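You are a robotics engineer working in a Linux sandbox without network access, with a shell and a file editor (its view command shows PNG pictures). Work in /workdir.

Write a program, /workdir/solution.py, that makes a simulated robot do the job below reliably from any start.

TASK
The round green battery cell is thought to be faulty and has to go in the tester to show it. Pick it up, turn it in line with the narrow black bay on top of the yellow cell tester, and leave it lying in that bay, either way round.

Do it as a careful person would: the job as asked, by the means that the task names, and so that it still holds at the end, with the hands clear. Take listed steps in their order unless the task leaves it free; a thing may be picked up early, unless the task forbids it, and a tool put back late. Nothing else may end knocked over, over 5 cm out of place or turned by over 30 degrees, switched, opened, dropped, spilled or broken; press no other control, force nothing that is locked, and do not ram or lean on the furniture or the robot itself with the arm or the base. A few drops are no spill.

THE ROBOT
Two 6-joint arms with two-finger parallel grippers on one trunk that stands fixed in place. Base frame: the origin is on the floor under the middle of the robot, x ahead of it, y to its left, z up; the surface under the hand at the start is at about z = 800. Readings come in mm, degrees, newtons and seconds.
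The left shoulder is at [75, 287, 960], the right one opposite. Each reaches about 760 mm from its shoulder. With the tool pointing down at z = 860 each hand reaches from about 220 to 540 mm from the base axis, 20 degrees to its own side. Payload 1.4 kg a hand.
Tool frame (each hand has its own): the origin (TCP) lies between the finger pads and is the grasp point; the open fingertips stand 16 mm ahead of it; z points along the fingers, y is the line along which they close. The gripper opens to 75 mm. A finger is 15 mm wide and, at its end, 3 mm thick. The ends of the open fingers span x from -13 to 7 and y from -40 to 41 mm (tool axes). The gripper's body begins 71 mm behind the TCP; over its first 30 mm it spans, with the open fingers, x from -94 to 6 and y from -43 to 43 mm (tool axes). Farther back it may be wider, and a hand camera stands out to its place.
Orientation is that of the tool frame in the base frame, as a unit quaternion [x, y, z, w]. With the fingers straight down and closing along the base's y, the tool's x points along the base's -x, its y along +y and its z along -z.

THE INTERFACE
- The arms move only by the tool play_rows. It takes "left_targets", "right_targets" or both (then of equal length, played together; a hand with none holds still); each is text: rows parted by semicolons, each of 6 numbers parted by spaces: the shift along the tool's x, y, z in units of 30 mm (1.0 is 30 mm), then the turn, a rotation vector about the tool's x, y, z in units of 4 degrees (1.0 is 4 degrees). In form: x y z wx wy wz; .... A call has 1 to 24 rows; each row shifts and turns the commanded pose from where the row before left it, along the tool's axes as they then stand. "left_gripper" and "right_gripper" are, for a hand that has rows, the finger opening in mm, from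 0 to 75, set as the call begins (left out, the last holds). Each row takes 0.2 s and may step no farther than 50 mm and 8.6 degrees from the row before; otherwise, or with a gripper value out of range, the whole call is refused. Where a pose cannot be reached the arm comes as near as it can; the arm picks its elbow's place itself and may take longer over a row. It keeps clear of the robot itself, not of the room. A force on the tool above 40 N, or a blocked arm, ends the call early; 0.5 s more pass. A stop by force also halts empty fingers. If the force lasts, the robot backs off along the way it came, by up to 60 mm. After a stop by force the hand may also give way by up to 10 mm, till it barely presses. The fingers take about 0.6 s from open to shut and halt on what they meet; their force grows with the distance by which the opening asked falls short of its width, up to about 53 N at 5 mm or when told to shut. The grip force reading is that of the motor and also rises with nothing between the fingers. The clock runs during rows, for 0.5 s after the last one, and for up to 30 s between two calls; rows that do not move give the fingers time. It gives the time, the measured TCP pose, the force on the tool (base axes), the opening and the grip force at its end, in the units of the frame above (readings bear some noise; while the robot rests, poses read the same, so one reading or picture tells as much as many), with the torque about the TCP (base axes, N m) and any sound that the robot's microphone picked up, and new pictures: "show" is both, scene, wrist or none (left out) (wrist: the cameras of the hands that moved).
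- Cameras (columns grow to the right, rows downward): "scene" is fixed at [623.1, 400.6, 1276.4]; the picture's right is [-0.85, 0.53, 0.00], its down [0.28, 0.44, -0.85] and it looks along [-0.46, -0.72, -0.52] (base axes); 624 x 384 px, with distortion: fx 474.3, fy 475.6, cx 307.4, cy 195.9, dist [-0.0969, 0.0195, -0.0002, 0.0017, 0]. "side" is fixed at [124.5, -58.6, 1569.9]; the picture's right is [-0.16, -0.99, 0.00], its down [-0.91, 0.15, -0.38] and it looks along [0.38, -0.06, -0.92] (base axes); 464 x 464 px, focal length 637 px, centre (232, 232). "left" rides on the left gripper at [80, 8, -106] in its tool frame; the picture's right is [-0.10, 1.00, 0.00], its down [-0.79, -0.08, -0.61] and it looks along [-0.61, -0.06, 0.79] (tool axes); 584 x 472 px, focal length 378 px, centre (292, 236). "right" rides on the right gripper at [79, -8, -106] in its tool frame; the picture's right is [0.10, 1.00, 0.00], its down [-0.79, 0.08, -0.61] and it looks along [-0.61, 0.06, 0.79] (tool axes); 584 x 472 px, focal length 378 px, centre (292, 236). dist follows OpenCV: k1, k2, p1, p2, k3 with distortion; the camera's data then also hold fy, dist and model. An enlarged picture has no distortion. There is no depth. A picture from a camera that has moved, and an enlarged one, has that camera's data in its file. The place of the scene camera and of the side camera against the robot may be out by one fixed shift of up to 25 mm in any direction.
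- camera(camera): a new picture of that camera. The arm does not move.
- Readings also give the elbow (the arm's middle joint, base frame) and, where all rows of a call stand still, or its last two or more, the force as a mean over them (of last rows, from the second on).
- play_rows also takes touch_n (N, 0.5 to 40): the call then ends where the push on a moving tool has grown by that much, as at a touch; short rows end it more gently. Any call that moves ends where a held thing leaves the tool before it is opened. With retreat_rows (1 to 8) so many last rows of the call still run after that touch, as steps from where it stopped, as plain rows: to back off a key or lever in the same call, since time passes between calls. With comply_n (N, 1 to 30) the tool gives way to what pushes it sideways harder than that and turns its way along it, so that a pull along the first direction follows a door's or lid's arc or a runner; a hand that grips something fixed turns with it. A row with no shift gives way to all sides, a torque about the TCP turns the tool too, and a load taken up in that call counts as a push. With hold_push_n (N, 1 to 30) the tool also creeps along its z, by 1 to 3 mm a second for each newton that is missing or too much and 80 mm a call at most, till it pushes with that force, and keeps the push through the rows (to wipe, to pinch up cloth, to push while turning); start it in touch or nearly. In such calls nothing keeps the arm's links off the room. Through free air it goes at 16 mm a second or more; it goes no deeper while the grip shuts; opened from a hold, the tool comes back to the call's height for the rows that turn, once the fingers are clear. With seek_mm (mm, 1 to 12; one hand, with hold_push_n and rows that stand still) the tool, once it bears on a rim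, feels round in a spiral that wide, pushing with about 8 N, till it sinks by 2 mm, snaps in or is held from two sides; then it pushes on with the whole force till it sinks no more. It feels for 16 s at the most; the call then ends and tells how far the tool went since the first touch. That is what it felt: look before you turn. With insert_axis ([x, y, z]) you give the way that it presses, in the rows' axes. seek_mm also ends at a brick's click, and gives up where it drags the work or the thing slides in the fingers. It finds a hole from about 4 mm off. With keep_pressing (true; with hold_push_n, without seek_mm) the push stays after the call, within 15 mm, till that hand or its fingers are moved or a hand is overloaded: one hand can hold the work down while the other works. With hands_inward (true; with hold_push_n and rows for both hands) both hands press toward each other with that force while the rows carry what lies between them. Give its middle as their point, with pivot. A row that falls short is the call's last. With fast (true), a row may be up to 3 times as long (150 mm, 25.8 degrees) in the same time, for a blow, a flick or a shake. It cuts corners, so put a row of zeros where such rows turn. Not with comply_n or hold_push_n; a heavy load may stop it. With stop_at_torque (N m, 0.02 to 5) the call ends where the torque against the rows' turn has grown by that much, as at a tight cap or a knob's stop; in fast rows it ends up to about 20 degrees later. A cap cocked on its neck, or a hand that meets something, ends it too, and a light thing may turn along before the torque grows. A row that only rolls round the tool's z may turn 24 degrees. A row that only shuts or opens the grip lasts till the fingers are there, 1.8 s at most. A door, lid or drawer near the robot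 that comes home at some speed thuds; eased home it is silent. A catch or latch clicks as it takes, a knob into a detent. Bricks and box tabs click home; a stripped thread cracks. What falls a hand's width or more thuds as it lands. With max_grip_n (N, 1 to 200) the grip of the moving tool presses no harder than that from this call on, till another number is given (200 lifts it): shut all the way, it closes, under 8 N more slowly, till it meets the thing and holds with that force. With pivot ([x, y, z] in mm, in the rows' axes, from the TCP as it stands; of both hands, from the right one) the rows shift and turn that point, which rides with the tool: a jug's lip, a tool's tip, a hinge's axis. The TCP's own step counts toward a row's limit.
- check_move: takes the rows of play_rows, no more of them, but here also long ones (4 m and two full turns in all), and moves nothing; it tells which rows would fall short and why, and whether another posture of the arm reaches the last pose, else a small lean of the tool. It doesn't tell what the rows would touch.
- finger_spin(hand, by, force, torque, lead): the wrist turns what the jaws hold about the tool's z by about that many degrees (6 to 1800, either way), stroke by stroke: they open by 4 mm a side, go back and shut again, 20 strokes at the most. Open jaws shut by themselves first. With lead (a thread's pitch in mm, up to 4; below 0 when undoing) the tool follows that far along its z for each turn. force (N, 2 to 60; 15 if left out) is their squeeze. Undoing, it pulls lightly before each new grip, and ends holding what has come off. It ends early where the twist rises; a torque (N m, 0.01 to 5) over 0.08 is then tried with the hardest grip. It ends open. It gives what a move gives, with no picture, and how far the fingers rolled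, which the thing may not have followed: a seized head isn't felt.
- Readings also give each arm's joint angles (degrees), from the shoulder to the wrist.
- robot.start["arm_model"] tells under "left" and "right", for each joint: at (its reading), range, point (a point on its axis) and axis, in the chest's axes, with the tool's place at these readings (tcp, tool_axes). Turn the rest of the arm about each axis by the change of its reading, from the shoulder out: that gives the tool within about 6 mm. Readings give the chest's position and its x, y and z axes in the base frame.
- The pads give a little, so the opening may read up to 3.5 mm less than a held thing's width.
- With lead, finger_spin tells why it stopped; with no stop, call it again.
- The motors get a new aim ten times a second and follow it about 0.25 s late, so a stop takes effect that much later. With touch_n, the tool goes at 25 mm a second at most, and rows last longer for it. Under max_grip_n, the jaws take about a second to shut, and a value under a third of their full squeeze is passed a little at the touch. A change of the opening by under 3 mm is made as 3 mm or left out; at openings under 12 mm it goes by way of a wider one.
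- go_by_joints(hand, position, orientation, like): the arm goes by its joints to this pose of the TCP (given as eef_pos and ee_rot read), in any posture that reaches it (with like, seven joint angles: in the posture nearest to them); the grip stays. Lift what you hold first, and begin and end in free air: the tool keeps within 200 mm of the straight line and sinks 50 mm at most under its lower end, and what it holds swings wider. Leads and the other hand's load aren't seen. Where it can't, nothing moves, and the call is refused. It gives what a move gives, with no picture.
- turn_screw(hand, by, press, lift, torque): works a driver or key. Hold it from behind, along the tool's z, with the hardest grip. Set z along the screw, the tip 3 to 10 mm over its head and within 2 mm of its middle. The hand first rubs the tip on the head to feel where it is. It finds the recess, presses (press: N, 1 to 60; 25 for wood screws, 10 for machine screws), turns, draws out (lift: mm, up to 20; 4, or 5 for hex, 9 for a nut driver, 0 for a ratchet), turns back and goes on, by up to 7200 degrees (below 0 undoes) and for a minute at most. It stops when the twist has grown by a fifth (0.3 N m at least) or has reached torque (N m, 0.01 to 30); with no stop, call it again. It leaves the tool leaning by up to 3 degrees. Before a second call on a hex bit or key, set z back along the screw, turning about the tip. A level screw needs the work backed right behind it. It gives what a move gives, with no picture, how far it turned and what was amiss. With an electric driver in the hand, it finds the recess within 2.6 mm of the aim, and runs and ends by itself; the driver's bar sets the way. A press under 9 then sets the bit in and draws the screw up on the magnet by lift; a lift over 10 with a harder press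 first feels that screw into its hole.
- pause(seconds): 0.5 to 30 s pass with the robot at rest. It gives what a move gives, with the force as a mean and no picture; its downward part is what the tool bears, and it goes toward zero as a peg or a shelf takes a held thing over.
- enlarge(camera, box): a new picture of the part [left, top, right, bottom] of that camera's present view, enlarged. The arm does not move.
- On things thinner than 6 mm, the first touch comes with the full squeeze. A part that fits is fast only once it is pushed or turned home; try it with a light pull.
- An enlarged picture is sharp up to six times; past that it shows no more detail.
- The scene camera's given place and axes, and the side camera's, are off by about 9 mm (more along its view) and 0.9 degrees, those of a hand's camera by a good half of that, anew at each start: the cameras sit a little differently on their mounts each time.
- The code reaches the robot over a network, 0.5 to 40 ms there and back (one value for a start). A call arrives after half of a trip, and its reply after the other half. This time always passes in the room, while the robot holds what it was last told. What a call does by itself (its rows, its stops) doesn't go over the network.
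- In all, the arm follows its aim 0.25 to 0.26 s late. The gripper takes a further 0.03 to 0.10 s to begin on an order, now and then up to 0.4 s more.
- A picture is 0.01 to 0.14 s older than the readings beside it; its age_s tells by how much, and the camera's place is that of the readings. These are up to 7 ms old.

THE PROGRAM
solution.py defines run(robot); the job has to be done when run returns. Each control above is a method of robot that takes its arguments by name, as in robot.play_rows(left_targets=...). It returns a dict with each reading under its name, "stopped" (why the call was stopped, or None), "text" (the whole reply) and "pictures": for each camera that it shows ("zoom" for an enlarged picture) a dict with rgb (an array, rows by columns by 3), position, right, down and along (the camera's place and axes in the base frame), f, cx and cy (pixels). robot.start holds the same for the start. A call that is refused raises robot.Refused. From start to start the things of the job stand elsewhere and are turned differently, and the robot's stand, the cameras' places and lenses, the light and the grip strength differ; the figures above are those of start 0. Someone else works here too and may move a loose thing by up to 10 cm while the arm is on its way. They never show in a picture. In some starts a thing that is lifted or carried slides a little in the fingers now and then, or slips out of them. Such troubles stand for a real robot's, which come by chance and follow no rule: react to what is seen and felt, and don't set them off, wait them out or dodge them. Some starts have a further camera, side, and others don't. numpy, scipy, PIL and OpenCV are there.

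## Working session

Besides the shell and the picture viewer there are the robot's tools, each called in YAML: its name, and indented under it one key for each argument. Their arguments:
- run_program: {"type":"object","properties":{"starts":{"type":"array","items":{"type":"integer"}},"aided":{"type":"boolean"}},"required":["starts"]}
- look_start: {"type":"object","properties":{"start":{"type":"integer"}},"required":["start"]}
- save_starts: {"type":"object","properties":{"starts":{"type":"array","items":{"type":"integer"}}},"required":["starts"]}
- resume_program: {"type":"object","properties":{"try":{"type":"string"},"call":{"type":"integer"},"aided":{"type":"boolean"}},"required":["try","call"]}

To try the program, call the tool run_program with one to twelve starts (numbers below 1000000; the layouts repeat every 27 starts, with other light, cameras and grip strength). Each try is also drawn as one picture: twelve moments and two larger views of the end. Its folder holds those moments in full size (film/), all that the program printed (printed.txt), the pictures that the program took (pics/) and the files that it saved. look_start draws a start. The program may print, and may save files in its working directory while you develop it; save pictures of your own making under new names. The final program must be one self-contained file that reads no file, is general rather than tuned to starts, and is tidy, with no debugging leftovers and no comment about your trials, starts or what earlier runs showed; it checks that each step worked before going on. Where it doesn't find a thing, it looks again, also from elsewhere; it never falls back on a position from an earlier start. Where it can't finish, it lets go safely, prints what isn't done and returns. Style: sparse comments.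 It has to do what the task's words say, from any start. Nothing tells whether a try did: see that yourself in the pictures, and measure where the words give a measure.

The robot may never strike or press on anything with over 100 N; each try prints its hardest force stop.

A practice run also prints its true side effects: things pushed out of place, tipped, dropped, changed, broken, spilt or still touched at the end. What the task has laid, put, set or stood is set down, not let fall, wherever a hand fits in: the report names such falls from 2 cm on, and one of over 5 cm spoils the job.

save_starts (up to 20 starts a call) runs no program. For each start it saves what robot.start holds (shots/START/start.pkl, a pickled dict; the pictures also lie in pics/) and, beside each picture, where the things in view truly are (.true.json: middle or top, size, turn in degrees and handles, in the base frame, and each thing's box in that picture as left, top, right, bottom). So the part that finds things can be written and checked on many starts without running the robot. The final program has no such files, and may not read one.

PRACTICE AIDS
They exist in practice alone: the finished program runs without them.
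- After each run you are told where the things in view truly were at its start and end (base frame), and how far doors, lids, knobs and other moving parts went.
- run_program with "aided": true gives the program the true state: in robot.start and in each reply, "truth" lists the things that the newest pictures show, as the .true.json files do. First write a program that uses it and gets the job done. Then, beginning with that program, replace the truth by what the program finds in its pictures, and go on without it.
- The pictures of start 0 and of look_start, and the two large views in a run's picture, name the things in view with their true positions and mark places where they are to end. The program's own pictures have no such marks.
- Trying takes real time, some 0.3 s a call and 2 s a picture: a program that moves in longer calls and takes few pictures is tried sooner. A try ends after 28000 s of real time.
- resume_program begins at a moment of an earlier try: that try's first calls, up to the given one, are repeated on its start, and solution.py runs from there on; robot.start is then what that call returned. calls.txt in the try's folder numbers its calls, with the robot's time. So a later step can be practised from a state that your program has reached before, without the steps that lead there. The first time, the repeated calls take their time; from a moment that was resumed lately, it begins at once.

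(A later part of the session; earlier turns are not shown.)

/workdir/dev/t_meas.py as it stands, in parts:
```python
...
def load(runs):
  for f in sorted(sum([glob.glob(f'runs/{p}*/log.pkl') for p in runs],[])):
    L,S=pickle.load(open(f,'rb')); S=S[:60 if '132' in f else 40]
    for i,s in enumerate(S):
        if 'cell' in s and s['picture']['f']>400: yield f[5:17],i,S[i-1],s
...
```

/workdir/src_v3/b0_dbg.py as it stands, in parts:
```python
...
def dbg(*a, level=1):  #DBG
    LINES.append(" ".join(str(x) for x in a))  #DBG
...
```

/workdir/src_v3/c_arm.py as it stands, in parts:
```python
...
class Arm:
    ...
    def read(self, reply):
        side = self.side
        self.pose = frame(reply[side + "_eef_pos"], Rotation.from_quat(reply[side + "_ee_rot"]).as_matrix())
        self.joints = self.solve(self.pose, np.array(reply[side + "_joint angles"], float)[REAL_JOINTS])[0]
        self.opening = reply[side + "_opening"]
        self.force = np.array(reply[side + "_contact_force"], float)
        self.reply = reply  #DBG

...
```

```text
truly, at the end (base frame, mm): rechargeable cell middle [460.0, -2.0, 829.0], turned 0.0 degrees; tester bay top [459.0, -1.0, 822.0], turned 0.0 degrees; tester spring contact middle [433.0, -2.0, 829.0], slid to 1.4 (shut 0.0, open 4.0); cell tester middle [460.0, -25.0, 817.0], turned 0.0 degrees; load test button middle [487.0, -45.0, 825.0], slid to -0.0 (shut 0.0, open 3.0); rechargeable cell middle [340.0, -236.0, 807.0], turned -90.0 degrees; direction pad middle [527.0, -148.0, 806.0], turned -90.0 degrees; parts scale tare button middle [489.0, 205.0, 819.0], slid to -0.0 (shut 0.0, open 2.0); direction pad middle [544.0, -174.0, 806.0], turned -65.0 degrees; compartment divider middle [539.0, -193.0, 821.0], turned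 -90.0 degrees; flex film bag middle [559.0, -218.0, 841.0], its own corners [[534.0, -181.0, 842.0], [538.0, -258.0, 837.0], [577.0, -248.0, 842.0], [586.0, -184.0, 841.0]], 100% lying open; flex film bag middle [566.0, -227.0, 840.0], its own corners [[531.0, -176.0, 841.0], [534.0, -273.0, 835.0], [598.0, -276.0, 841.0], [602.0, -183.0, 837.0]], 100% lying open; battery cover middle [584.0, -201.0, 805.0], turned -91.0 degrees; battery pack middle [602.0, -190.0, 805.0], turned -89.0 degrees; light guide middle [611.0, -212.0, 808.0], turned -90.0 degrees; mini screwdriver middle [637.0, -197.0, 805.0], turned -90.0 degrees
truly, parts that move: tester spring contact slides from 0 (shut) to 4 (open) mm: -0 at the start, -0 to 1.5 on the way, 1.4 at the end; load test button slides from 0 (shut) to 3 (open) mm: -0 at the start, -0 to -0 on the way, -0 at the end; organiser lid turns from 0 (shut) to 185 (open) degrees: -0 at the start, -0 to -0 on the way, -0 at the end; parts scale tare button slides from 0 (shut) to 2 (open) mm: -0 at the start, -0 to -0 on the way, -0 at the end; controller direction pad slides from 0 (shut) to 2 (open) mm: -0 at the start, -0 to -0 on the way, -0 at the end
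The green cell lies in the tester's bay.

start 20466: the program ran to its end; ended at 110 s after 116 calls; force stops 0; side effects: none; picture: runs/026_start20466/film.png
truly, at the start (base frame, mm): rechargeable cell middle [451.0, -184.0, 807.0], turned -108.0 degrees; tester bay top [459.0, -7.0, 822.0], turned 0.0 degrees; rechargeable cell middle [340.0, -241.0, 807.0], turned -90.0 degrees; tester spring contact middle [435.0, -7.0, 829.0], slid to -0.0 (shut 0.0, open 4.0); compartment divider middle [539.0, -309.0, 821.0], turned -90.0 degrees; flex film bag middle [559.0, -218.0, 841.0], its own corners [[534.0, -181.0, 842.0], [538.0, -258.0, 837.0], [577.0, -248.0, 842.0], [586.0, -184.0, 841.0]], 100% lying open; compartment divider middle [539.0, -193.0, 821.0], turned -90.0 degrees; large two-key contact pad middle [533.0, -338.0, 806.0], turned -90.0 degrees; flex film bag middle [566.0, -227.0, 840.0], its own corners [[531.0, -176.0, 841.0], [534.0, -273.0, 835.0], [598.0, -276.0, 841.0], [602.0, -183.0, 837.0]], 100% lying open; round four-way contact pad middle [548.0, -293.0, 803.0], turned -90.0 degrees; organiser lid middle [587.0, -253.0, 849.0], turned to -0.0 degrees (shut 0.0, open 185.0); wide four-key contact pad middle [545.0, -340.0, 803.0], turned -90.0 degrees; glossy ribbed trigger middle [580.0, -293.0, 834.0], turned -90.0 degrees; cell tester middle [460.0, -31.0, 817.0], turned 0.0 degrees; diamond four-key contact pad middle [551.0, -347.0, 805.0], turned -90.0 degrees; pointed trigger middle [580.0, -283.0, 825.0], turned -89.0 degrees
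truly, at the end (base frame, mm): rechargeable cell middle [461.0, -7.0, 829.0], turned 180.0 degrees; tester bay top [460.0, -7.0, 822.0], turned 0.0 degrees; tester spring contact middle [433.0, -7.0, 829.0], slid to 1.4 (shut 0.0, open 4.0); cell tester middle [460.0, -31.0, 817.0], turned 0.0 degrees; load test button middle [487.0, -51.0, 825.0], slid to -0.0 (shut 0.0, open 3.0); direction pad middle [527.0, -148.0, 806.0], turned -90.0 degrees; direction pad middle [544.0, -174.0, 806.0], turned -65.0 degrees; compartment divider middle [539.0, -193.0, 821.0], turned -90.0 degrees; parts scale tare button middle [489.0, 205.0, 819.0], slid to -0.0 (shut 0.0, open 2.0); flex film bag middle [559.0, -218.0, 841.0], its own corners [[534.0, -181.0, 842.0], [538.0, -258.0, 837.0], [577.0, -248.0, 842.0], [586.0, -184.0, 841.0]], 100% lying open; flex film bag middle [566.0, -227.0, 840.0], its own corners [[531.0, -176.0, 841.0], [534.0, -273.0, 835.0], [598.0, -276.0, 841.0], [602.0, -183.0, 837.0]], 100% lying open; battery cover middle [584.0, -201.0, 805.0], turned -91.0 degrees; battery pack middle [602.0, -190.0, 805.0], turned -89.0 degrees; rechargeable cell middle [340.0, -241.0, 807.0], turned -90.0 degrees; light guide middle [611.0, -212.0, 808.0], turned -90.0 degrees; mini screwdriver middle [637.0, -197.0, 805.0], turned -90.0 degrees
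truly, parts that move: tester spring contact slides from 0 (shut) to 4 (open) mm: -0 at the start, -0 to 1.5 on the way, 1.4 at the end; organiser lid turns from 0 (shut) to 185 (open) degrees: -0 at the start, -0 to -0 on the way, -0 at the end; parts scale tare button slides from 0 (shut) to 2 (open) mm: -0 at the start, -0 to -0 on the way, -0 at the end; controller direction pad slides from 0 (shut) to 2 (open) mm: -0 at the start, -0 to -0 on the way, -0 at the end; load test button slides from 0 (shut) to 3 (open) mm: -0 at the start, -0 to -0 on the way, -0 at the end
The green cell lies in the tester's bay.

start 31007: the program ran to its end; ended at 62 s after 63 calls; force stops 0; side effects: none; picture: runs/026_start31007/film.png
truly, at the start (base frame, mm): rechargeable cell middle [261.0, -73.0, 807.0], turned 145.0 degrees; tester bay top [353.0, 84.0, 822.0], turned 0.0 degrees; tester spring contact middle [328.0, 84.0, 829.0], slid to -0.0 (shut 0.0, open 4.0); rechargeable cell middle [233.0, -150.0, 807.0], turned -90.0 degrees; cell tester middle [353.0, 60.0, 817.0], turned 0.0 degrees; load test button middle [380.0, 40.0, 825.0], slid to -0.0 (shut 0.0, open 3.0); parts scale tare button middle [489.0, 205.0, 819.0], slid to -0.0 (shut 0.0, open 2.0); direction pad middle [527.0, -148.0, 806.0], turned -90.0 degrees; parts scale middle [575.0, 260.0, 809.0], turned -90.0 degrees; compartment divider middle [539.0, -193.0, 821.0], turned -90.0 degrees; direction pad middle [544.0, -174.0, 806.0], turned -65.0 degrees; flex film bag middle [559.0, -218.0, 841.0], its own corners [[534.0, -181.0, 842.0], [538.0, -258.0, 837.0], [577.0, -248.0, 842.0], [586.0, -184.0, 841.0]], 100% lying open; flex film bag middle [566.0, -227.0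, 840.0], its own corners [[531.0, -176.0, 841.0], [534.0, -273.0, 835.0], [598.0, -276.0, 841.0], [602.0, -183.0, 837.0]], 100% lying open; battery cover middle [584.0, -201.0, 805.0], turned -91.0 degrees; organiser lid middle [587.0, -253.0, 849.0], turned to -0.0 degrees (shut 0.0, open 185.0); compartment divider middle [539.0, -309.0, 821.0], turned -90.0 degrees
truly, at the end (base frame, mm): rechargeable cell middle [354.0, 83.0, 829.0], turned -180.0 degrees; tester bay top [352.0, 84.0, 822.0], turned 0.0 degrees; tester spring contact middle [326.0, 84.0, 829.0], slid to 1.4 (shut 0.0, open 4.0); load test button middle [380.0, 40.0, 825.0], slid to -0.0 (shut 0.0, open 3.0); cell tester middle [353.0, 60.0, 817.0], turned 0.0 degrees; parts scale tare button middle [489.0, 205.0, 819.0], slid to -0.0 (shut 0.0, open 2.0); rechargeable cell middle [233.0, -150.0, 807.0], turned -90.0 degrees; parts scale middle [575.0, 260.0, 809.0], turned -90.0 degrees; compartment divider middle [539.0, -309.0, 821.0], turned -90.0 degrees; large two-key contact pad middle [533.0, -338.0, 806.0], turned -90.0 degrees; direction pad middle [527.0, -148.0, 806.0], turned -90.0 degrees; wide four-key contact pad middle [545.0, -340.0, 803.0], turned -90.0 degrees; round four-way contact pad middle [548.0, -293.0, 803.0], turned -90.0 degrees; diamond four-key contact pad middle [551.0, -347.0, 805.0], turned -90.0 degrees; flex film bag middle [559.0, -218.0, 841.0], its own corners [[534.0, -181.0, 842.0], [538.0, -258.0, 837.0], [577.0, -248.0, 842.0], [586.0, -184.0, 841.0]], 100% lying open; compartment divider middle [539.0, -193.0, 821.0], turned -90.0 degrees
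truly, parts that move: tester spring contact slides from 0 (shut) to 4 (open) mm: -0 at the start, -0 to 1.4 on the way, 1.4 at the end; load test button slides from 0 (shut) to 3 (open) mm: -0 at the start, -0 to -0 on the way, -0 at the end; parts scale tare button slides from 0 (shut) to 2 (open) mm: -0 at the start, -0 to -0 on the way, -0 at the end; organiser lid turns from 0 (shut) to 185 (open) degrees: -0 at the start, -0 to -0 on the way, -0 at the end
The green cell lies in the tester's bay.

start 45678: the program ran to its end; ended at 75 s after 82 calls; force stops 0; side effects: none; picture: runs/026_start45678/film.png
truly, at the start (base frame, mm): rechargeable cell middle [212.0, 39.0, 807.0], turned 81.0 degrees; tester bay top [418.0, 84.0, 822.0], turned 0.0 degrees; rechargeable cell middle [298.0, -150.0, 807.0], turned -90.0 degrees; tester spring contact middle [393.0, 84.0, 829.0], slid to -0.0 (shut 0.0, open 4.0); cell tester middle [418.0, 60.0, 817.0], turned 0.0 degrees; load test button middle [445.0, 40.0, 825.0], slid to -0.0 (shut 0.0, open 3.0); parts scale tare button middle [489.0, 205.0, 819.0], slid to -0.0 (shut 0.0, open 2.0); direction pad middle [527.0, -148.0, 806.0], turned -90.0 degrees; parts scale middle [575.0, 260.0, 809.0], turned -90.0 degrees; compartment divider middle [539.0, -193.0, 821.0], turned -90.0 degrees; direction pad middle [544.0, -174.0, 806.0], turned -65.0 degrees; flex film bag middle [559.0, -218.0, 841.0], its own corners [[534.0, -181.0, 842.0], [538.0, -258.0, 837.0], [577.0, -248.0, 842.0], [586.0, -184.0, 841.0]], 100% lying open; flex film bag middle [566.0, -227.0, 840.0], its own corners [[531.0, -176.0, 841.0], [534.0, -273.0, 835.0], [598.0, -276.0, 841.0], [602.0, -183.0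, 837.0]], 100% lying open; parts dish middle [560.0, 460.0, 821.0], turned -90.0 degrees; battery cover middle [584.0, -201.0, 805.0], turned -91.0 degrees; organiser lid middle [587.0, -253.0, 849.0], turned to -0.0 degrees (shut 0.0, open 185.0)
truly, at the end (base frame, mm): rechargeable cell middle [419.0, 84.0, 829.0], turned -180.0 degrees; tester bay top [418.0, 84.0, 822.0], turned 0.0 degrees; tester spring contact middle [391.0, 84.0, 829.0], slid to 1.4 (shut 0.0, open 4.0); load test button middle [445.0, 40.0, 825.0], slid to -0.0 (shut 0.0, open 3.0); cell tester middle [418.0, 60.0, 817.0], turned 0.0 degrees; parts scale tare button middle [489.0, 205.0, 819.0], slid to -0.0 (shut 0.0, open 2.0); rechargeable cell middle [298.0, -150.0, 807.0], turned -90.0 degrees; parts scale middle [575.0, 260.0, 809.0], turned -90.0 degrees; direction pad middle [527.0, -148.0, 806.0], turned -90.0 degrees; direction pad middle [544.0, -174.0, 806.0], turned -65.0 degrees; compartment divider middle [539.0, -309.0, 821.0], turned -90.0 degrees; large two-key contact pad middle [533.0, -338.0, 806.0], turned -90.0 degrees; compartment divider middle [539.0, -193.0, 821.0], turned -90.0 degrees; wide four-key contact pad middle [545.0, -340.0, 803.0], turned -90.0 degrees; round four-way contact pad middle [548.0, -293.0, 803.0], turned -90.0 degrees; diamond four-key contact pad middle [551.0, -347.0, 805.0], turned -90.0 degrees
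truly, parts that move: tester spring contact slides from 0 (shut) to 4 (open) mm: -0 at the start, -0 to 1.5 on the way, 1.4 at the end; load test button slides from 0 (shut) to 3 (open) mm: -0 at the start, -0 to -0 on the way, -0 at the end; parts scale tare button slides from 0 (shut) to 2 (open) mm: -0 at the start, -0 to -0 on the way, -0 at the end; organiser lid turns from 0 (shut) to 185 (open) degrees: -0 at the start, -0 to -0 on the way, -0 at the end
The green cell lies in the tester's bay.

start 56781: the program ran to its end; ended at 104 s after 109 calls; force stops 0; side effects: none; picture: runs/026_start56781/film.png
truly, at the start (base frame, mm): rechargeable cell middle [451.0, -184.0, 807.0], turned -108.0 degrees; tester bay top [459.0, -7.0, 822.0], turned 0.0 degrees; rechargeable cell middle [340.0, -241.0, 807.0], turned -90.0 degrees; tester spring contact middle [435.0, -7.0, 829.0], slid to -0.0 (shut 0.0, open 4.0); cell tester middle [460.0, -31.0, 817.0], turned 0.0 degrees; compartment divider middle [539.0, -193.0, 821.0], turned -90.0 degrees; compartment divider middle [539.0, -309.0, 821.0], turned -90.0 degrees; flex film bag middle [559.0, -218.0, 841.0], its own corners [[534.0, -181.0, 842.0], [538.0, -258.0, 837.0], [577.0, -248.0, 842.0], [586.0, -184.0, 841.0]], 100% lying open; flex film bag middle [566.0, -227.0, 840.0], its own corners [[531.0, -176.0, 841.0], [534.0, -273.0, 835.0], [598.0, -276.0, 841.0], [602.0, -183.0, 837.0]], 100% lying open; direction pad middle [527.0, -148.0, 806.0], turned -90.0 degrees; large two-key contact pad middle [533.0, -338.0, 806.0], turned -90.0 degrees; load test button middle [487.0, -51.0, 825.0], slid to -0.0 (shut 0.0, open 3.0); round four-way contact pad middle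 [548.0, -293.0, 803.0], turned -90.0 degrees; direction pad middle [544.0, -174.0, 806.0], turned -65.0 degrees; organiser lid middle [587.0, -253.0, 849.0], turned to -0.0 degrees (shut 0.0, open 185.0); wide four-key contact pad middle [545.0, -340.0, 803.0], turned -90.0 degrees
truly, at the end (base frame, mm): rechargeable cell middle [461.0, -8.0, 829.0], turned -180.0 degrees; tester bay top [459.0, -7.0, 822.0], turned 0.0 degrees; tester spring contact middle [433.0, -7.0, 829.0], slid to 1.4 (shut 0.0, open 4.0); cell tester middle [460.0, -31.0, 817.0], turned 0.0 degrees; load test button middle [487.0, -51.0, 825.0], slid to -0.0 (shut 0.0, open 3.0); direction pad middle [527.0, -148.0, 806.0], turned -90.0 degrees; direction pad middle [544.0, -174.0, 806.0], turned -65.0 degrees; compartment divider middle [539.0, -193.0, 821.0], turned -90.0 degrees; parts scale tare button middle [489.0, 205.0, 819.0], slid to -0.0 (shut 0.0, open 2.0); flex film bag middle [559.0, -218.0, 841.0], its own corners [[534.0, -181.0, 842.0], [538.0, -258.0, 837.0], [577.0, -248.0, 842.0], [586.0, -184.0, 841.0]], 100% lying open; flex film bag middle [566.0, -227.0, 840.0], its own corners [[531.0, -176.0, 841.0], [534.0, -273.0, 835.0], [598.0, -276.0, 841.0], [602.0, -183.0, 837.0]], 100% lying open; battery cover middle [584.0, -201.0, 805.0], turned -91.0 degrees; battery pack middle [602.0, -190.0, 805.0], turned -89.0 degrees; rechargeable cell middle [340.0, -241.0, 807.0], turned -90.0 degrees; light guide middle [611.0, -212.0, 808.0], turned -90.0 degrees; pry tool middle [613.0, -205.0, 803.0], turned -90.0 degrees
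truly, parts that move: tester spring contact slides from 0 (shut) to 4 (open) mm: -0 at the start, -0 to 1.4 on the way, 1.4 at the end; load test button slides from 0 (shut) to 3 (open) mm: -0 at the start, -0 to -0 on the way, -0 at the end; organiser lid turns from 0 (shut) to 185 (open) degrees: -0 at the start, -0 to -0 on the way, -0 at the end; parts scale tare button slides from 0 (shut) to 2 (open) mm: -0 at the start, -0 to -0 on the way, -0 at the end; controller direction pad slides from 0 (shut) to 2 (open) mm: -0 at the start, -0 to -0 on the way, -0 at the end
The green cell lies in the tester's bay.

start 123457: the program ran to its end; ended at 89 s after 87 calls; force stops 0; side effects: none; picture: runs/026_start123457/film.png
truly, at the start (base frame, mm): rechargeable cell middle [316.0, -76.0, 807.0], turned 72.0 degrees; tester bay top [460.0, 16.0, 822.0], turned 0.0 degrees; rechargeable cell middle [340.0, -218.0, 807.0], turned -90.0 degrees; tester spring contact middle [435.0, 16.0, 829.0], slid to -0.0 (shut 0.0, open 4.0); cell tester middle [460.0, -8.0, 817.0], turned 0.0 degrees; parts scale tare button middle [489.0, 255.0, 819.0], slid to -0.0 (shut 0.0, open 2.0); load test button middle [487.0, -28.0, 825.0], slid to -0.0 (shut 0.0, open 3.0); compartment divider middle [539.0, -143.0, 821.0], turned -90.0 degrees; flex film bag middle [559.0, -168.0, 841.0], its own corners [[534.0, -131.0, 842.0], [538.0, -208.0, 837.0], [577.0, -198.0, 842.0], [586.0, -134.0, 841.0]], 100% lying open; direction pad middle [527.0, -98.0, 806.0], turned -90.0 degrees; compartment divider middle [539.0, -259.0, 821.0], turned -90.0 degrees; flex film bag middle [566.0, -177.0, 840.0], its own corners [[531.0, -126.0, 841.0], [534.0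, -223.0, 835.0], [598.0, -226.0, 841.0], [602.0, -133.0, 837.0]], 100% lying open; direction pad middle [544.0, -124.0, 806.0], turned -65.0 degrees; round four-way contact pad middle [548.0, -243.0, 803.0], turned -90.0 degrees; organiser lid middle [587.0, -203.0, 849.0], turned to -0.0 degrees (shut 0.0, open 185.0); glossy ribbed trigger middle [580.0, -243.0, 834.0], turned -90.0 degrees
truly, at the end (base frame, mm): rechargeable cell middle [459.0, 17.0, 829.0], turned -179.0 degrees; tester bay top [458.0, 17.0, 822.0], turned 1.0 degrees; tester spring contact middle [432.0, 16.0, 829.0], slid to 1.4 (shut 0.0, open 4.0); cell tester middle [459.0, -7.0, 817.0], turned 1.0 degrees; load test button middle [486.0, -27.0, 825.0], slid to -0.0 (shut 0.0, open 3.0); direction pad middle [527.0, -98.0, 806.0], turned -90.0 degrees; direction pad middle [544.0, -124.0, 806.0], turned -65.0 degrees; compartment divider middle [539.0, -143.0, 821.0], turned -90.0 degrees; rechargeable cell middle [340.0, -218.0, 807.0], turned -90.0 degrees; flex film bag middle [559.0, -168.0, 841.0], its own corners [[534.0, -131.0, 842.0], [538.0, -208.0, 837.0], [577.0, -198.0, 842.0], [586.0, -134.0, 841.0]], 100% lying open; flex film bag middle [566.0, -177.0, 840.0], its own corners [[531.0, -126.0, 841.0], [534.0, -223.0, 835.0], [598.0, -226.0, 841.0], [602.0, -133.0, 837.0]], 100% lying open; battery cover middle [584.0, -151.0, 805.0], turned -91.0 degrees; battery pack middle [602.0, -140.0, 805.0], turned -89.0 degrees; light guide middle [612.0, -162.0, 808.0], turned -90.0 degrees; pry tool middle [613.0, -155.0, 803.0], turned -90.0 degrees; organiser lid middle [587.0, -203.0, 849.0], turned to -0.0 degrees (shut 0.0, open 185.0)
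truly, parts that move: tester spring contact slides from 0 (shut) to 4 (open) mm: -0 at the start, -0 to 1.5 on the way, 1.4 at the end; parts scale tare button slides from 0 (shut) to 2 (open) mm: -0 at the start, -0 to -0 on the way, -0 at the end; load test button slides from 0 (shut) to 3 (open) mm: -0 at the start, -0 to -0 on the way, -0 at the end; organiser lid turns from 0 (shut) to 185 (open) degrees: -0 at the start, -0 to -0 on the way, -0 at the end; controller direction pad slides from 0 (shut) to 2 (open) mm: -0 at the start, -0 to -0 on the way, -0 at the end; controller power button slides from 0 (shut) to 2 (open) mm: -0 at the start, -0 to -0 on the way, -0 at the end
The green cell lies in the tester's bay.

start 234569: the program ran to its end; ended at 104 s after 102 calls; force stops 0; side effects: none; picture: runs/026_start234569/film.png
truly, at the start (base frame, mm): rechargeable cell middle [395.0, -117.0, 807.0], turned 35.0 degrees; tester bay top [534.0, 34.0, 822.0], turned 0.0 degrees; rechargeable cell middle [414.0, -200.0, 807.0], turned -90.0 degrees; parts scale tare button middle [489.0, 155.0, 819.0], slid to -0.0 (shut 0.0, open 2.0); direction pad middle [527.0, -198.0, 806.0], turned -90.0 degrees; tester spring contact middle [509.0, 34.0, 829.0], slid to -0.0 (shut 0.0, open 4.0); compartment divider middle [539.0, -243.0, 821.0], turned -90.0 degrees; direction pad middle [544.0, -224.0, 806.0], turned -65.0 degrees; flex film bag middle [559.0, -268.0, 841.0], its own corners [[534.0, -231.0, 842.0], [538.0, -308.0, 837.0], [577.0, -298.0, 842.0], [586.0, -234.0, 841.0]], 100% lying open; flex film bag middle [566.0, -277.0, 840.0], its own corners [[531.0, -226.0, 841.0], [534.0, -323.0, 835.0], [598.0, -326.0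, 841.0], [601.0, -233.0, 837.0]], 100% lying open; cell tester middle [534.0, 10.0, 817.0], turned 0.0 degrees; load test button middle [561.0, -10.0, 825.0], slid to -0.0 (shut 0.0, open 3.0); battery cover middle [584.0, -251.0, 805.0], turned -91.0 degrees; organiser lid middle [587.0, -303.0, 849.0], turned to -0.0 degrees (shut 0.0, open 185.0); compartment divider middle [539.0, -359.0, 821.0], turned -90.0 degrees; round four-way contact pad middle [547.0, -343.0, 803.0], turned -90.0 degrees
truly, at the end (base frame, mm): rechargeable cell middle [532.0, 34.0, 829.0], turned 2.0 degrees; tester bay top [531.0, 32.0, 822.0], turned 2.0 degrees; tester spring contact middle [504.0, 32.0, 829.0], slid to 1.4 (shut 0.0, open 4.0); cell tester middle [532.0, 8.0, 817.0], turned 2.0 degrees; load test button middle [559.0, -11.0, 825.0], slid to -0.0 (shut 0.0, open 3.0); parts scale tare button middle [489.0, 155.0, 819.0], slid to -0.0 (shut 0.0, open 2.0); parts scale middle [575.0, 210.0, 809.0], turned -90.0 degrees; direction pad middle [527.0, -198.0, 806.0], turned -90.0 degrees; rechargeable cell middle [414.0, -200.0, 807.0], turned -90.0 degrees; direction pad middle [544.0, -224.0, 806.0], turned -65.0 degrees; compartment divider middle [539.0, -243.0, 821.0], turned -90.0 degrees; charge button middle [778.0, 90.0, 827.0], slid to -0.0 (shut 0.0, open 3.0); rechargeable cell middle [714.0, -140.0, 807.0], turned -63.0 degrees; flex film bag middle [559.0, -268.0, 841.0], its own corners [[534.0, -231.0, 842.0], [538.0, -308.0, 837.0], [577.0, -298.0, 842.0], [586.0, -234.0, 841.0]], 100% lying open; battery pack middle [602.0, -240.0, 805.0], turned -89.0 degrees; mini screwdriver middle [637.0, -247.0, 805.0], turned -90.0 degrees
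truly, parts that move: parts scale tare button slides from 0 (shut) to 2 (open) mm: -0 at the start, -0 to -0 on the way, -0 at the end; tester spring contact slides from 0 (shut) to 4 (open) mm: -0 at the start, -0 to 1.4 on the way, 1.4 at the end; load test button slides from 0 (shut) to 3 (open) mm: -0 at the start, -0 to -0 on the way, -0 at the end; organiser lid turns from 0 (shut) to 185 (open) degrees: -0 at the start, -0 to -0 on the way, -0 at the end; charge button slides from 0 (shut) to 3 (open) mm: -0 at the start, -0 to -0 on the way, -0 at the end
The green cell lies in the tester's bay.

start 500003: the program ran to its end; ended at 77 s after 72 calls; force stops 0; side effects: none; picture: runs/026_start500003/film.png
truly, at the start (base frame, mm): rechargeable cell middle [284.0, -80.0, 807.0], turned 47.0 degrees; tester bay top [399.0, 84.0, 822.0], turned 0.0 degrees; tester spring contact middle [374.0, 84.0, 829.0], slid to -0.0 (shut 0.0, open 4.0); rechargeable cell middle [279.0, -150.0, 807.0], turned -90.0 degrees; cell tester middle [399.0, 60.0, 817.0], turned 0.0 degrees; load test button middle [426.0, 40.0, 825.0], slid to -0.0 (shut 0.0, open 3.0); parts scale tare button middle [489.0, 205.0, 819.0], slid to -0.0 (shut 0.0, open 2.0); direction pad middle [527.0, -148.0, 806.0], turned -90.0 degrees; compartment divider middle [539.0, -193.0, 821.0], turned -90.0 degrees; direction pad middle [544.0, -174.0, 806.0], turned -65.0 degrees; flex film bag middle [559.0, -218.0, 841.0], its own corners [[534.0, -181.0, 842.0], [538.0, -258.0, 837.0], [577.0, -248.0, 842.0], [586.0, -184.0, 841.0]], 100% lying open; flex film bag middle [566.0, -227.0, 840.0], its own corners [[531.0, -176.0, 841.0], [534.0, -273.0, 835.0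], [598.0, -276.0, 841.0], [602.0, -183.0, 837.0]], 100% lying open; battery cover middle [584.0, -201.0, 805.0], turned -91.0 degrees; organiser lid middle [587.0, -253.0, 849.0], turned to -0.0 degrees (shut 0.0, open 185.0); parts scale middle [575.0, 260.0, 809.0], turned -90.0 degrees; compartment divider middle [539.0, -309.0, 821.0], turned -90.0 degrees
truly, at the end (base frame, mm): rechargeable cell middle [399.0, 84.0, 829.0], turned -180.0 degrees; tester bay top [398.0, 84.0, 822.0], turned 0.0 degrees; tester spring contact middle [372.0, 84.0, 829.0], slid to 1.4 (shut 0.0, open 4.0); load test button middle [426.0, 40.0, 825.0], slid to -0.0 (shut 0.0, open 3.0); cell tester middle [399.0, 60.0, 817.0], turned 0.0 degrees; parts scale tare button middle [489.0, 205.0, 819.0], slid to -0.0 (shut 0.0, open 2.0); rechargeable cell middle [279.0, -150.0, 807.0], turned -90.0 degrees; parts scale middle [575.0, 260.0, 809.0], turned -90.0 degrees; direction pad middle [527.0, -148.0, 806.0], turned -90.0 degrees; compartment divider middle [539.0, -309.0, 821.0], turned -90.0 degrees; large two-key contact pad middle [533.0, -338.0, 806.0], turned -90.0 degrees; direction pad middle [544.0, -174.0, 806.0], turned -65.0 degrees; compartment divider middle [539.0, -193.0, 821.0], turned -90.0 degrees; wide four-key contact pad middle [545.0, -340.0, 803.0], turned -90.0 degrees; diamond four-key contact pad middle [551.0, -347.0, 805.0], turned -90.0 degrees; round four-way contact pad middle [548.0, -293.0, 803.0], turned -90.0 degrees
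truly, parts that move: tester spring contact slides from 0 (shut) to 4 (open) mm: -0 at the start, -0 to 1.4 on the way, 1.4 at the end; load test button slides from 0 (shut) to 3 (open) mm: -0 at the start, -0 to -0 on the way, -0 at the end; parts scale tare button slides from 0 (shut) to 2 (open) mm: -0 at the start, -0 to -0 on the way, -0 at the end; organiser lid turns from 0 (shut) to 185 (open) degrees: -0 at the start, -0 to -0 on the way, -0 at the end; controller direction pad slides from 0 (shut) to 2 (open) mm: -0 at the start, -0 to -0 on the way, -0 at the end
The green cell lies in the tester's bay.

start 876543: the program ran to its end; ended at 82 s after 83 calls; force stops 0; side effects: none; picture: runs/026_start876543/film.png
truly, at the start (base frame, mm): rechargeable cell middle [422.0, -86.0, 807.0], turned 147.0 degrees; tester bay top [509.0, -76.0, 822.0], turned 0.0 degrees; rechargeable cell middle [390.0, -310.0, 807.0], turned -90.0 degrees; tester spring contact middle [485.0, -76.0, 829.0], slid to -0.0 (shut 0.0, open 4.0); cell tester middle [510.0, -100.0, 817.0], turned 0.0 degrees; load test button middle [537.0, -120.0, 825.0], slid to -0.0 (shut 0.0, open 3.0); parts scale tare button middle [539.0, 155.0, 819.0], slid to -0.0 (shut 0.0, open 2.0); compartment divider middle [589.0, -243.0, 821.0], turned -90.0 degrees; direction pad middle [577.0, -198.0, 806.0], turned -90.0 degrees; flex film bag middle [609.0, -268.0, 841.0], its own corners [[584.0, -231.0, 842.0], [588.0, -308.0, 837.0], [627.0, -298.0, 842.0], [636.0, -234.0, 841.0]], 100% lying open; direction pad middle [594.0, -224.0, 806.0], turned -65.0 degrees; flex film bag middle [616.0, -277.0, 840.0], its own corners [[581.0, -226.0, 841.0], [584.0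, -323.0, 835.0], [648.0, -326.0, 841.0], [651.0, -233.0, 837.0]], 100% lying open; compartment divider middle [589.0, -359.0, 821.0], turned -90.0 degrees; organiser lid middle [637.0, -303.0, 849.0], turned to -0.0 degrees (shut 0.0, open 185.0); round four-way contact pad middle [597.0, -343.0, 803.0], turned -90.0 degrees; glossy ribbed trigger middle [630.0, -343.0, 834.0], turned -90.0 degrees
truly, at the end (base frame, mm): rechargeable cell middle [511.0, -76.0, 829.0], turned -180.0 degrees; tester bay top [510.0, -76.0, 822.0], turned 0.0 degrees; tester spring contact middle [483.0, -76.0, 829.0], slid to 1.4 (shut 0.0, open 4.0); cell tester middle [510.0, -100.0, 817.0], turned 0.0 degrees; load test button middle [537.0, -120.0, 825.0], slid to -0.0 (shut 0.0, open 3.0); direction pad middle [577.0, -198.0, 806.0], turned -90.0 degrees; direction pad middle [594.0, -224.0, 806.0], turned -65.0 degrees; compartment divider middle [589.0, -243.0, 821.0], turned -90.0 degrees; flex film bag middle [609.0, -268.0, 841.0], its own corners [[584.0, -231.0, 842.0], [588.0, -308.0, 837.0], [627.0, -298.0, 842.0], [636.0, -234.0, 841.0]], 100% lying open; flex film bag middle [616.0, -277.0, 840.0], its own corners [[581.0, -226.0, 841.0], [584.0, -323.0, 835.0], [648.0, -326.0, 841.0], [651.0, -233.0, 837.0]], 100% lying open; battery cover middle [634.0, -251.0, 805.0], turned -91.0 degrees; battery pack middle [652.0, -240.0, 805.0], turned -89.0 degrees; parts scale tare button middle [539.0, 155.0, 819.0], slid to -0.0 (shut 0.0, open 2.0); light guide middle [661.0, -262.0, 808.0], turned -90.0 degrees; pry tool middle [663.0, -255.0, 803.0], turned -90.0 degrees; rechargeable cell middle [390.0, -310.0, 807.0], turned -90.0 degrees
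truly, parts that move: tester spring contact slides from 0 (shut) to 4 (open) mm: -0 at the start, -0 to 1.4 on the way, 1.4 at the end; load test button slides from 0 (shut) to 3 (open) mm: -0 at the start, -0 to -0 on the way, -0 at the end; parts scale tare button slides from 0 (shut) to 2 (open) mm: -0 at the start, -0 to -0 on the way, -0 at the end; organiser lid turns from 0 (shut) to 185 (open) degrees: -0 at the start, -0 to -0 on the way, -0 at the end
The green cell lies in the tester's bay.
```

```bash
cd /workdir && python dev/sum.py 026; for d in runs/026*; do echo $d $(ls $d/pics 2>/dev/null| grep -c '000_side'); done; ls runs/026_start2001; head -20 runs/026_start2001/calls.txt | cut -c1-200
```

```text
art10235 Tl(15,0,) > 15,0, dcell 22 picks 3 line 3 slide [0.6 1.  0.8] Tmin 0.90 tilt 3.7 Cmin 0.83 plus 1.21 end [-0.28, -1.09, 6.09] tips 1 presses 2
rt123457 Tl(10,0,) > 10,0, dcell 28 picks 3 line 4 slide [0.9 1.2 0.6] Tmin 0.94 tilt 1.8 Cmin 0.74 plus -1.15 end [1.32, 0.6, 5.9] tips 1 presses 2
tart2001 Tl(0,0,) > 0,0, dcell 30 picks 3 line 4 slide [0.4 0.7 1. ] Tmin 0.94 tilt 1.3 Cmin 0.70 plus 1.31 end [-0.89, -1.52, 6.74] tips 1 presses 2
art20466 Tr(15,0,) > 15,0, dcell 19 picks 4 line 5 slide [0.8 1.  0.4] Tmin 0.97 tilt 4.0 Cmin 0.75 plus -1.59 end [0.88, 0.31, 6.51] tips 3 presses 2
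rt234569 Tr(35,0,) > 35,0, dcell 9 picks 3 line 5 slide [0.4 0.6 0.3] Tmin 0.98 tilt 1.7 Cmin 0.82 plus 1.2 end [-0.52, 1.39, 6.79] tips 1 presses 2
art31007 Tl(0,0,) > 0,0, dcell 2 picks 4 line 2 slide [0.6 0.7 0.4] Tmin 0.85 tilt 1.3 Cmin 0.72 plus -1.6 end [0.8, -0.98, 6.23] tips 1 presses 2
tart3502 Tr(15,0,) > 15,0, dcell 2 picks 3 line 2 slide [0. 0. 0.] Tmin 0.97 tilt 0.5 Cmin 0.92 plus -1.2 end [0.88, 0.88, 6.52] tips 3 presses 2
art45678 Tl(10,-10,) > 0,0, dcell 11 picks 4 line 2 slide [0.1 0.1 0. ] Tmin 0.94 tilt 2.8 Cmin 0.70 plus -1.46 end [0.38, 0.46, 7.04] tips 2 presses 2
tart4777 Tr(5,0,) > 5,0, dcell 27 picks 4 line 5 slide [0.5 0.8 0.9] Tmin 0.89 tilt 5.5 Cmin 0.72 plus 1.6 end [-0.48, 0.63, 6.35] tips 2 presses 2
rt500003 Tl(0,0,) > 0,0, dcell 10 picks 3 line 2 slide [0. 0. 0.] Tmin 0.90 tilt 1.6 Cmin 0.75 plus -1.16 end [0.6, -0.19, 6.5] tips 2 presses 2
art56781 Tr(10,0,) > 15,0, dcell 5 picks 3 line 7 slide [0.3 0.4 0.2] Tmin 0.98 tilt 4.1 Cmin 0.80 plus -1.19 end [0.82, -0.5, 6.5] tips 3 presses 2
rt876543 Tr(10,0,) > 10,0, dcell 12 picks 3 line 3 slide [0.7 0.9 0.4] Tmin 0.91 tilt 1.7 Cmin 0.76 plus -1.19 end [1.83, 0.3, 6.54] tips 1 presses 2
runs/026_start10235 2
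runs/026_start123457 2
runs/026_start2001 2
runs/026_start20466 2
runs/026_start234569 2
runs/026_start31007 2
runs/026_start3502 2
runs/026_start45678 2
runs/026_start4777 2
runs/026_start500003 2
runs/026_start56781 2
runs/026_start876543 2
calls.txt
dbg.txt
film
film.png
log.pkl
pics
printed.txt
solution.py
1 1.8 s go_by_joints
2 3.7 s play_rows
3 5.0 s go_by_joints
4 6.9 s play_rows
5 7.8 s check_move
6 9.5 s play_rows
7 12.0 s play_rows
8 12.0 s camera
9 13.7 s play_rows
10 13.7 s camera
11 15.9 s play_rows
12 20.2 s play_rows
13 20.2 s camera
14 20.3 s enlarge
15 20.7 s check_move
16 22.5 s play_rows
17 22.5 s camera
18 22.5 s enlarge
19 23.9 s play_rows
20 23.9 s camera
```

```bash
cd /workdir && ls runs/026_start2001/film | head -20; ls shots | wc -l; python - <<'E'
import glob,re,json,numpy as np,pickle
num=lambda s:[float(x) for x in re.findall(r'-?\d+\.?\d*',s)]
print(sum('side' in pickle.load(open(f,'rb'))['pictures'] for f in glob.glob('shots/*/start.pkl')), 'with side')
f=glob.glob('shots/0/**/*.true.json',recursive=True); print(f); print(str(json.load(open(f[0])))[:600])
E
```

```text
00_0s.png
01_5s.png
02_12s.png
03_20s.png
04_26s.png
05_32s.png
06_43s.png
07_48s.png
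08_54s.png
09_60s.png
10_65s.png
11_69s.png
60
60 with side
['shots/0/pics/000_side.true.json', 'shots/0/pics/000_scene.true.json', 'shots/0/pics/000_right.true.json', 'shots/0/pics/000_left.true.json']
{'time_s': 0.0, 'things': [{'name': 'rechargeable cell', 'centre': [451.0, -184.0, 807.0], 'size': [50.0, 14.0, 14.0], 'yaw': -108.0, 'tilt': 0, 'foot_top_z': [800.0, 814.0], 'box': [280, 205, 320, 221]}, {'name': 'tester bay', 'top': [459.0, -7.0, 822.0], 'size': [53.0, 18.0], 'yaw': 0.0}, {'name': 'rechargeable cell', 'centre': [340.0, -241.0, 807.0], 'size': [50.0, 14.0, 14.0], 'yaw': -90.0, 'tilt': 0, 'foot_top_z': [800.0, 814.0], 'box': [342, 279, 384, 296]}, {'name': 'tester spring contact', 'centre': [435.0, -7.0, 829.0], 'moves': 'slides', 'axis': [-1.0, 0.0, 0.0], 'now': -0.0, 'shut_o
```

View /workdir/runs/026_start234569/film.png

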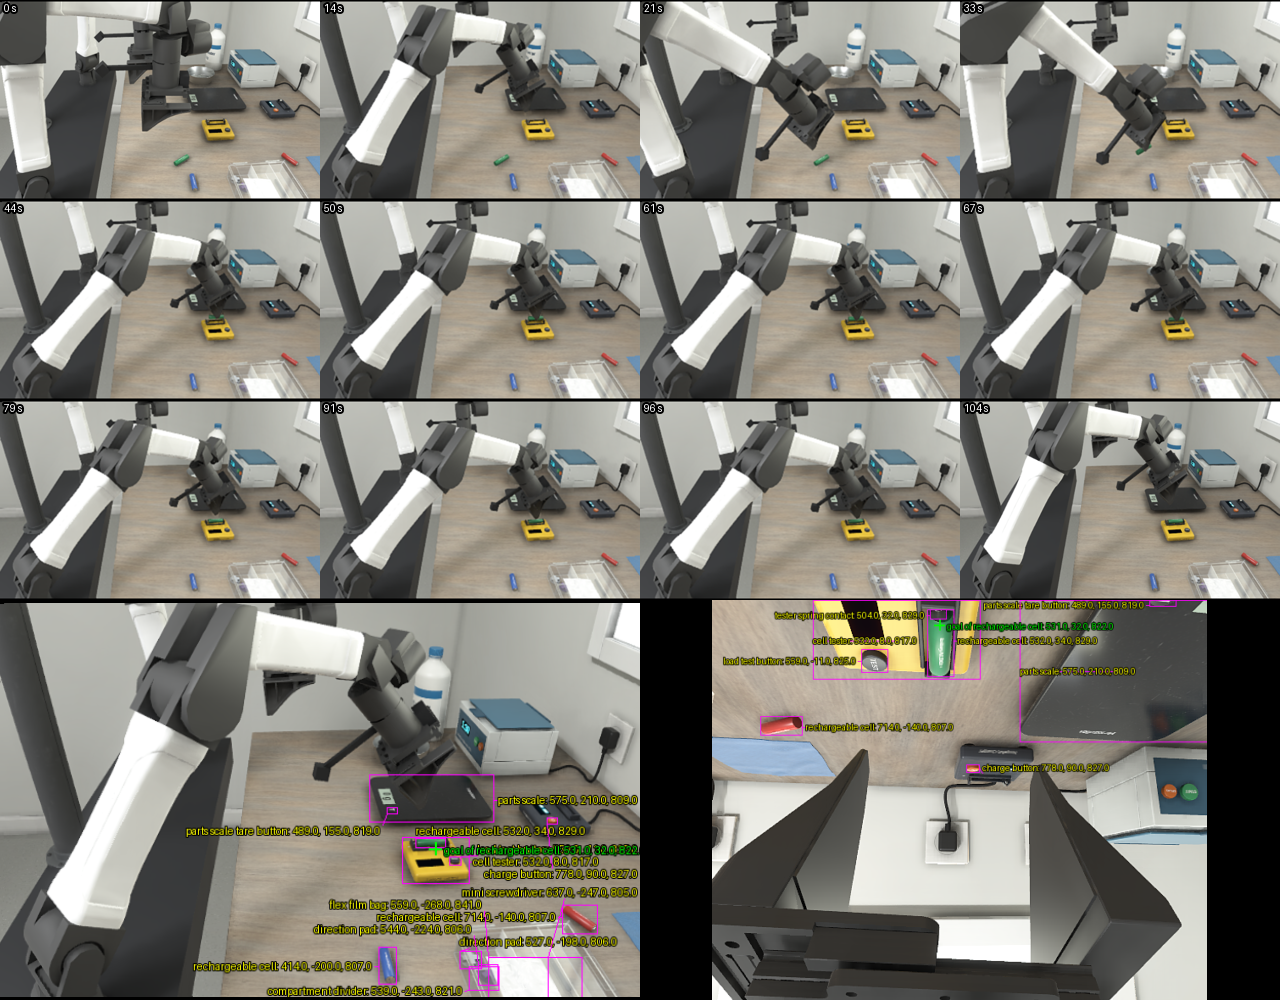

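```bash
cd /workdir && cat > dev/events.py <<'E'
import glob,re,json,sys,numpy as np
num=lambda s:[float(x) for x in re.findall(r'-?\d+\.?\d*',s)]
def truth(s):
    th=json.load(open(f'/workdir/shots/{s%27}/pics/000_side.true.json'))['things']+json.load(open(f'/workdir/shots/{s%27}/pics/000_scene.true.json'))['things']
    bay=[t for t in th if t['name']=='tester bay'][0]['top']
    return th[0]['centre'],th[0]['yaw'],bay
for d in sorted(sum([glob.glob(f'/workdir/runs/{p}*') for p in sys.argv[1:]],[])):
    s=int(d.split('start')[-1]); L=open(d+'/dbg.txt').read().split('\n'); G=lambda k:[l for l in L if l.startswith(k)]
    c,yaw,bay=truth(s)
    cs=[num(l) for l in G('cell ')]; ts=[num(l) for l in G('tester ')]; H=[num(l) for l in G('held')]; n=len(G('miss'))
    O=[num(l) for l in G('OFFSET')]
    dc=np.array(cs[0][:2])-c[:2]; dt=np.array(ts[0][:2])+(0,24.1)-bay[:2]
    print(s,'cell err',dc.round(),'tester err',dt.round(),'diff %.0f'%np.hypot(*(dc-dt)),'dyaw %.0f'%((cs[0][5]-yaw+90)%180-90),'pick drift',np.ptp(np.array(cs[:n])[:,:2],axis=0).round(),'held0',H[0][:3],H[0][4] if H else '', G('refined')[-1][8:22])
E
python dev/events.py 019 020 026
```

```text
108 cell err [3. 5.] tester err [ 3. 14.] diff 9 dyaw -3 pick drift [4. 2.] held0 [1.42, 0.05, 11.02] -6.1 (10, 0, False)Traceback (most recent call last):
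  File "/workdir/dev/events.py", line 13, in <module>
    print(s,'cell err',dc.round(),'tester err',dt.round(),'diff %.0f'%np.hypot(*(dc-dt)),'dyaw %.0f'%((cs[0][5]-yaw+90)%180-90),'pick drift',np.ptp(np.array(cs[:n])[:,:2],axis=0).round(),'held0',H[0][:3],H[0][4] if H else '', G('refined')[-1][8:22])
                                                                                                                                                    ~~~~~~~~^^^^^^^^
ValueError: setting an array element with a sequence. The requested array has an inhomogeneous shape after 1 dimensions. The detected shape was (3,) + inhomogeneous part.
```

```bash
cd /workdir && sed -i 's/np.array(cs\[:n\])\[:,:2\]/np.array([c[:2] for c in cs[:n]])/' dev/events.py && python dev/events.py 019 020 026
```

```text
108 cell err [3. 5.] tester err [ 3. 14.] diff 9 dyaw -3 pick drift [4. 2.] held0 [1.42, 0.05, 11.02] -6.1 (10, 0, False)
109 cell err [ 1. -1.] tester err [1. 3.] diff 4 dyaw -2 pick drift [2. 3.] held0 [-0.47, 0.05, 12.96] -8.4 (10, 0, False)
110 cell err [ -6. -20.] tester err [  3. -16.] diff 10 dyaw 1 pick drift [4. 4.] held0 [1.85, -0.09, 13.98] -13.5 (15, 0, False)
111 cell err [ -3. -10.] tester err [-1. -7.] diff 4 dyaw -2 pick drift [4. 3.] held0 [-3.75, 0.07, 11.78] 2.3 (0, 0, False) 
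112 cell err [ 5. 12.] tester err [65. 33.] diff 64 dyaw -3 pick drift [6. 2.] held0 [2.17, 0.08, 13.71] -25.9 (25, 0, False)
113 cell err [ 6. 12.] tester err [ 6. 14.] diff 2 dyaw -1 pick drift [6. 0.] held0 [0.59, -0.06, 11.39] -5.3 (10, 0, False)
114 cell err [-1.  9.] tester err [-1. 11.] diff 2 dyaw -2 pick drift [1. 4.] held0 [0.33, 0.07, 11.63] -11.6 (10, 0, False)
115 cell err [-3.  2.] tester err [1. 1.] diff 4 dyaw 4 pick drift [1. 2.] held0 [-1.67, -0.0, 11.05] 0.1 (0, 0, False) 
116 cell err [2. 8.] tester err [1. 5.] diff 3 dyaw 5 pick drift [1. 4.] held0 [-0.51, 0.01, 12.34] -9.7 (10, 0, False)
117 cell err [  0. -20.] tester err [  7. -12.] diff 10 dyaw 2 pick drift [5. 4.] held0 [-0.7, 0.06, 11.63] -5.3 (10, 0, False)
118 cell err [ -0. -14.] tester err [  6. -10.] diff 7 dyaw 1 pick drift [195.   5.] held0 [3.06, 0.0, 12.5] -31.7 (35, 0, False)
119 cell err [-4. -8.] tester err [-2. -6.] diff 3 dyaw -4 pick drift [0. 2.] held0 [-0.95, -0.01, 11.13] 1.3 (0, 0, False) 
120 cell err [-2. -5.] tester err [-1. -4.] diff 2 dyaw 1 pick drift [0. 2.] held0 [-0.85, -0.0, 11.36] 2.0 (0, 0, False) 
121 cell err [ -3. -11.] tester err [-0. -9.] diff 4 dyaw -0 pick drift [1. 3.] held0 [1.79, 0.0, 12.67] -7.2 (10, 0, False)
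122 cell err [ -4. -15.] tester err [ -3. -14.] diff 1 dyaw -2 pick drift [1. 3.] held0 [-3.31, -0.07, 12.25] -3.0 (0, 0, False) 
123 cell err [-3. -0.] tester err [-2. -0.] diff 1 dyaw -0 pick drift [2. 1.] held0 [1.03, -0.13, 9.85] -12.3 (10, 0, False)
124 cell err [-3.  3.] tester err [-2.  3.] diff 1 dyaw 0 pick drift [2. 1.] held0 [-1.64, -0.03, 11.83] 0.0 (0, 0, False) 
125 cell err [-4. -0.] tester err [-3. -3.] diff 3 dyaw 0 pick drift [4. 2.] held0 [-0.36, 0.01, 10.87] 2.4 (0, 0, False) 
10235 cell err [ -6. -20.] tester err [  3. -16.] diff 9 dyaw 1 pick drift [3. 4.] held0 [-0.44, -0.11, 13.55] -12.4 (15, 0, False)
123457 cell err [ -3. -12.] tester err [-0. -8.] diff 5 dyaw -0 pick drift [2. 2.] held0 [-2.02, -0.07, 12.88] -6.3 (10, 0, False)
2001 cell err [ -1. -12.] tester err [-1. -5.] diff 7 dyaw -2 pick drift [1. 2.] held0 [-2.98, -0.04, 10.59] 2.3 (0, 0, False) 
20466 cell err [5. 5.] tester err [ 3. 14.] diff 10 dyaw -3 pick drift [5. 2.] held0 [0.5, 0.01, 13.45] -10.7 (15, 0, False)
234569 cell err [ 4. -2.] tester err [2. 4.] diff 6 dyaw -0 pick drift [2. 5.] held0 [3.42, 0.02, 13.28] -34.8 (35, 0, False)
31007 cell err [-3. -8.] tester err [-2. -5.] diff 3 dyaw -4 pick drift [1. 1.] held0 [-1.39, -0.08, 11.1] 2.6 (0, 0, False) 
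3502 cell err [2. 1.] tester err [0. 3.] diff 2 dyaw -1 pick drift [1. 1.] held0 [1.17, -0.03, 11.73] -14.1 (15, 0, False)
45678 cell err [-2. 15.] tester err [-2.  6.] diff 9 dyaw 4 pick drift [5. 4.] held0 [-3.15, 0.02, 11.82] -1.6 (0, 0, False) 
4777 cell err [-4. 24.] tester err [22. 29.] diff 27 dyaw -2 pick drift [6. 6.] held0 [0.44, 0.01, 12.98] 0.0 (5, 0, False) 
500003 cell err [-3. -0.] tester err [-3. -3.] diff 2 dyaw 0 pick drift [4. 2.] held0 [-0.32, 0.01, 11.66] 2.7 (0, 0, False) 
56781 cell err [4. 5.] tester err [ 3. 13.] diff 8 dyaw -3 pick drift [5. 2.] held0 [0.46, 0.05, 13.32] -10.7 (15, 0, False)
876543 cell err [-3. -1.] tester err [-3. -1.] diff 0 dyaw -0 pick drift [2. 0.] held0 [-1.23, 0.07, 12.72] -10.9 (10, 0, False)
```

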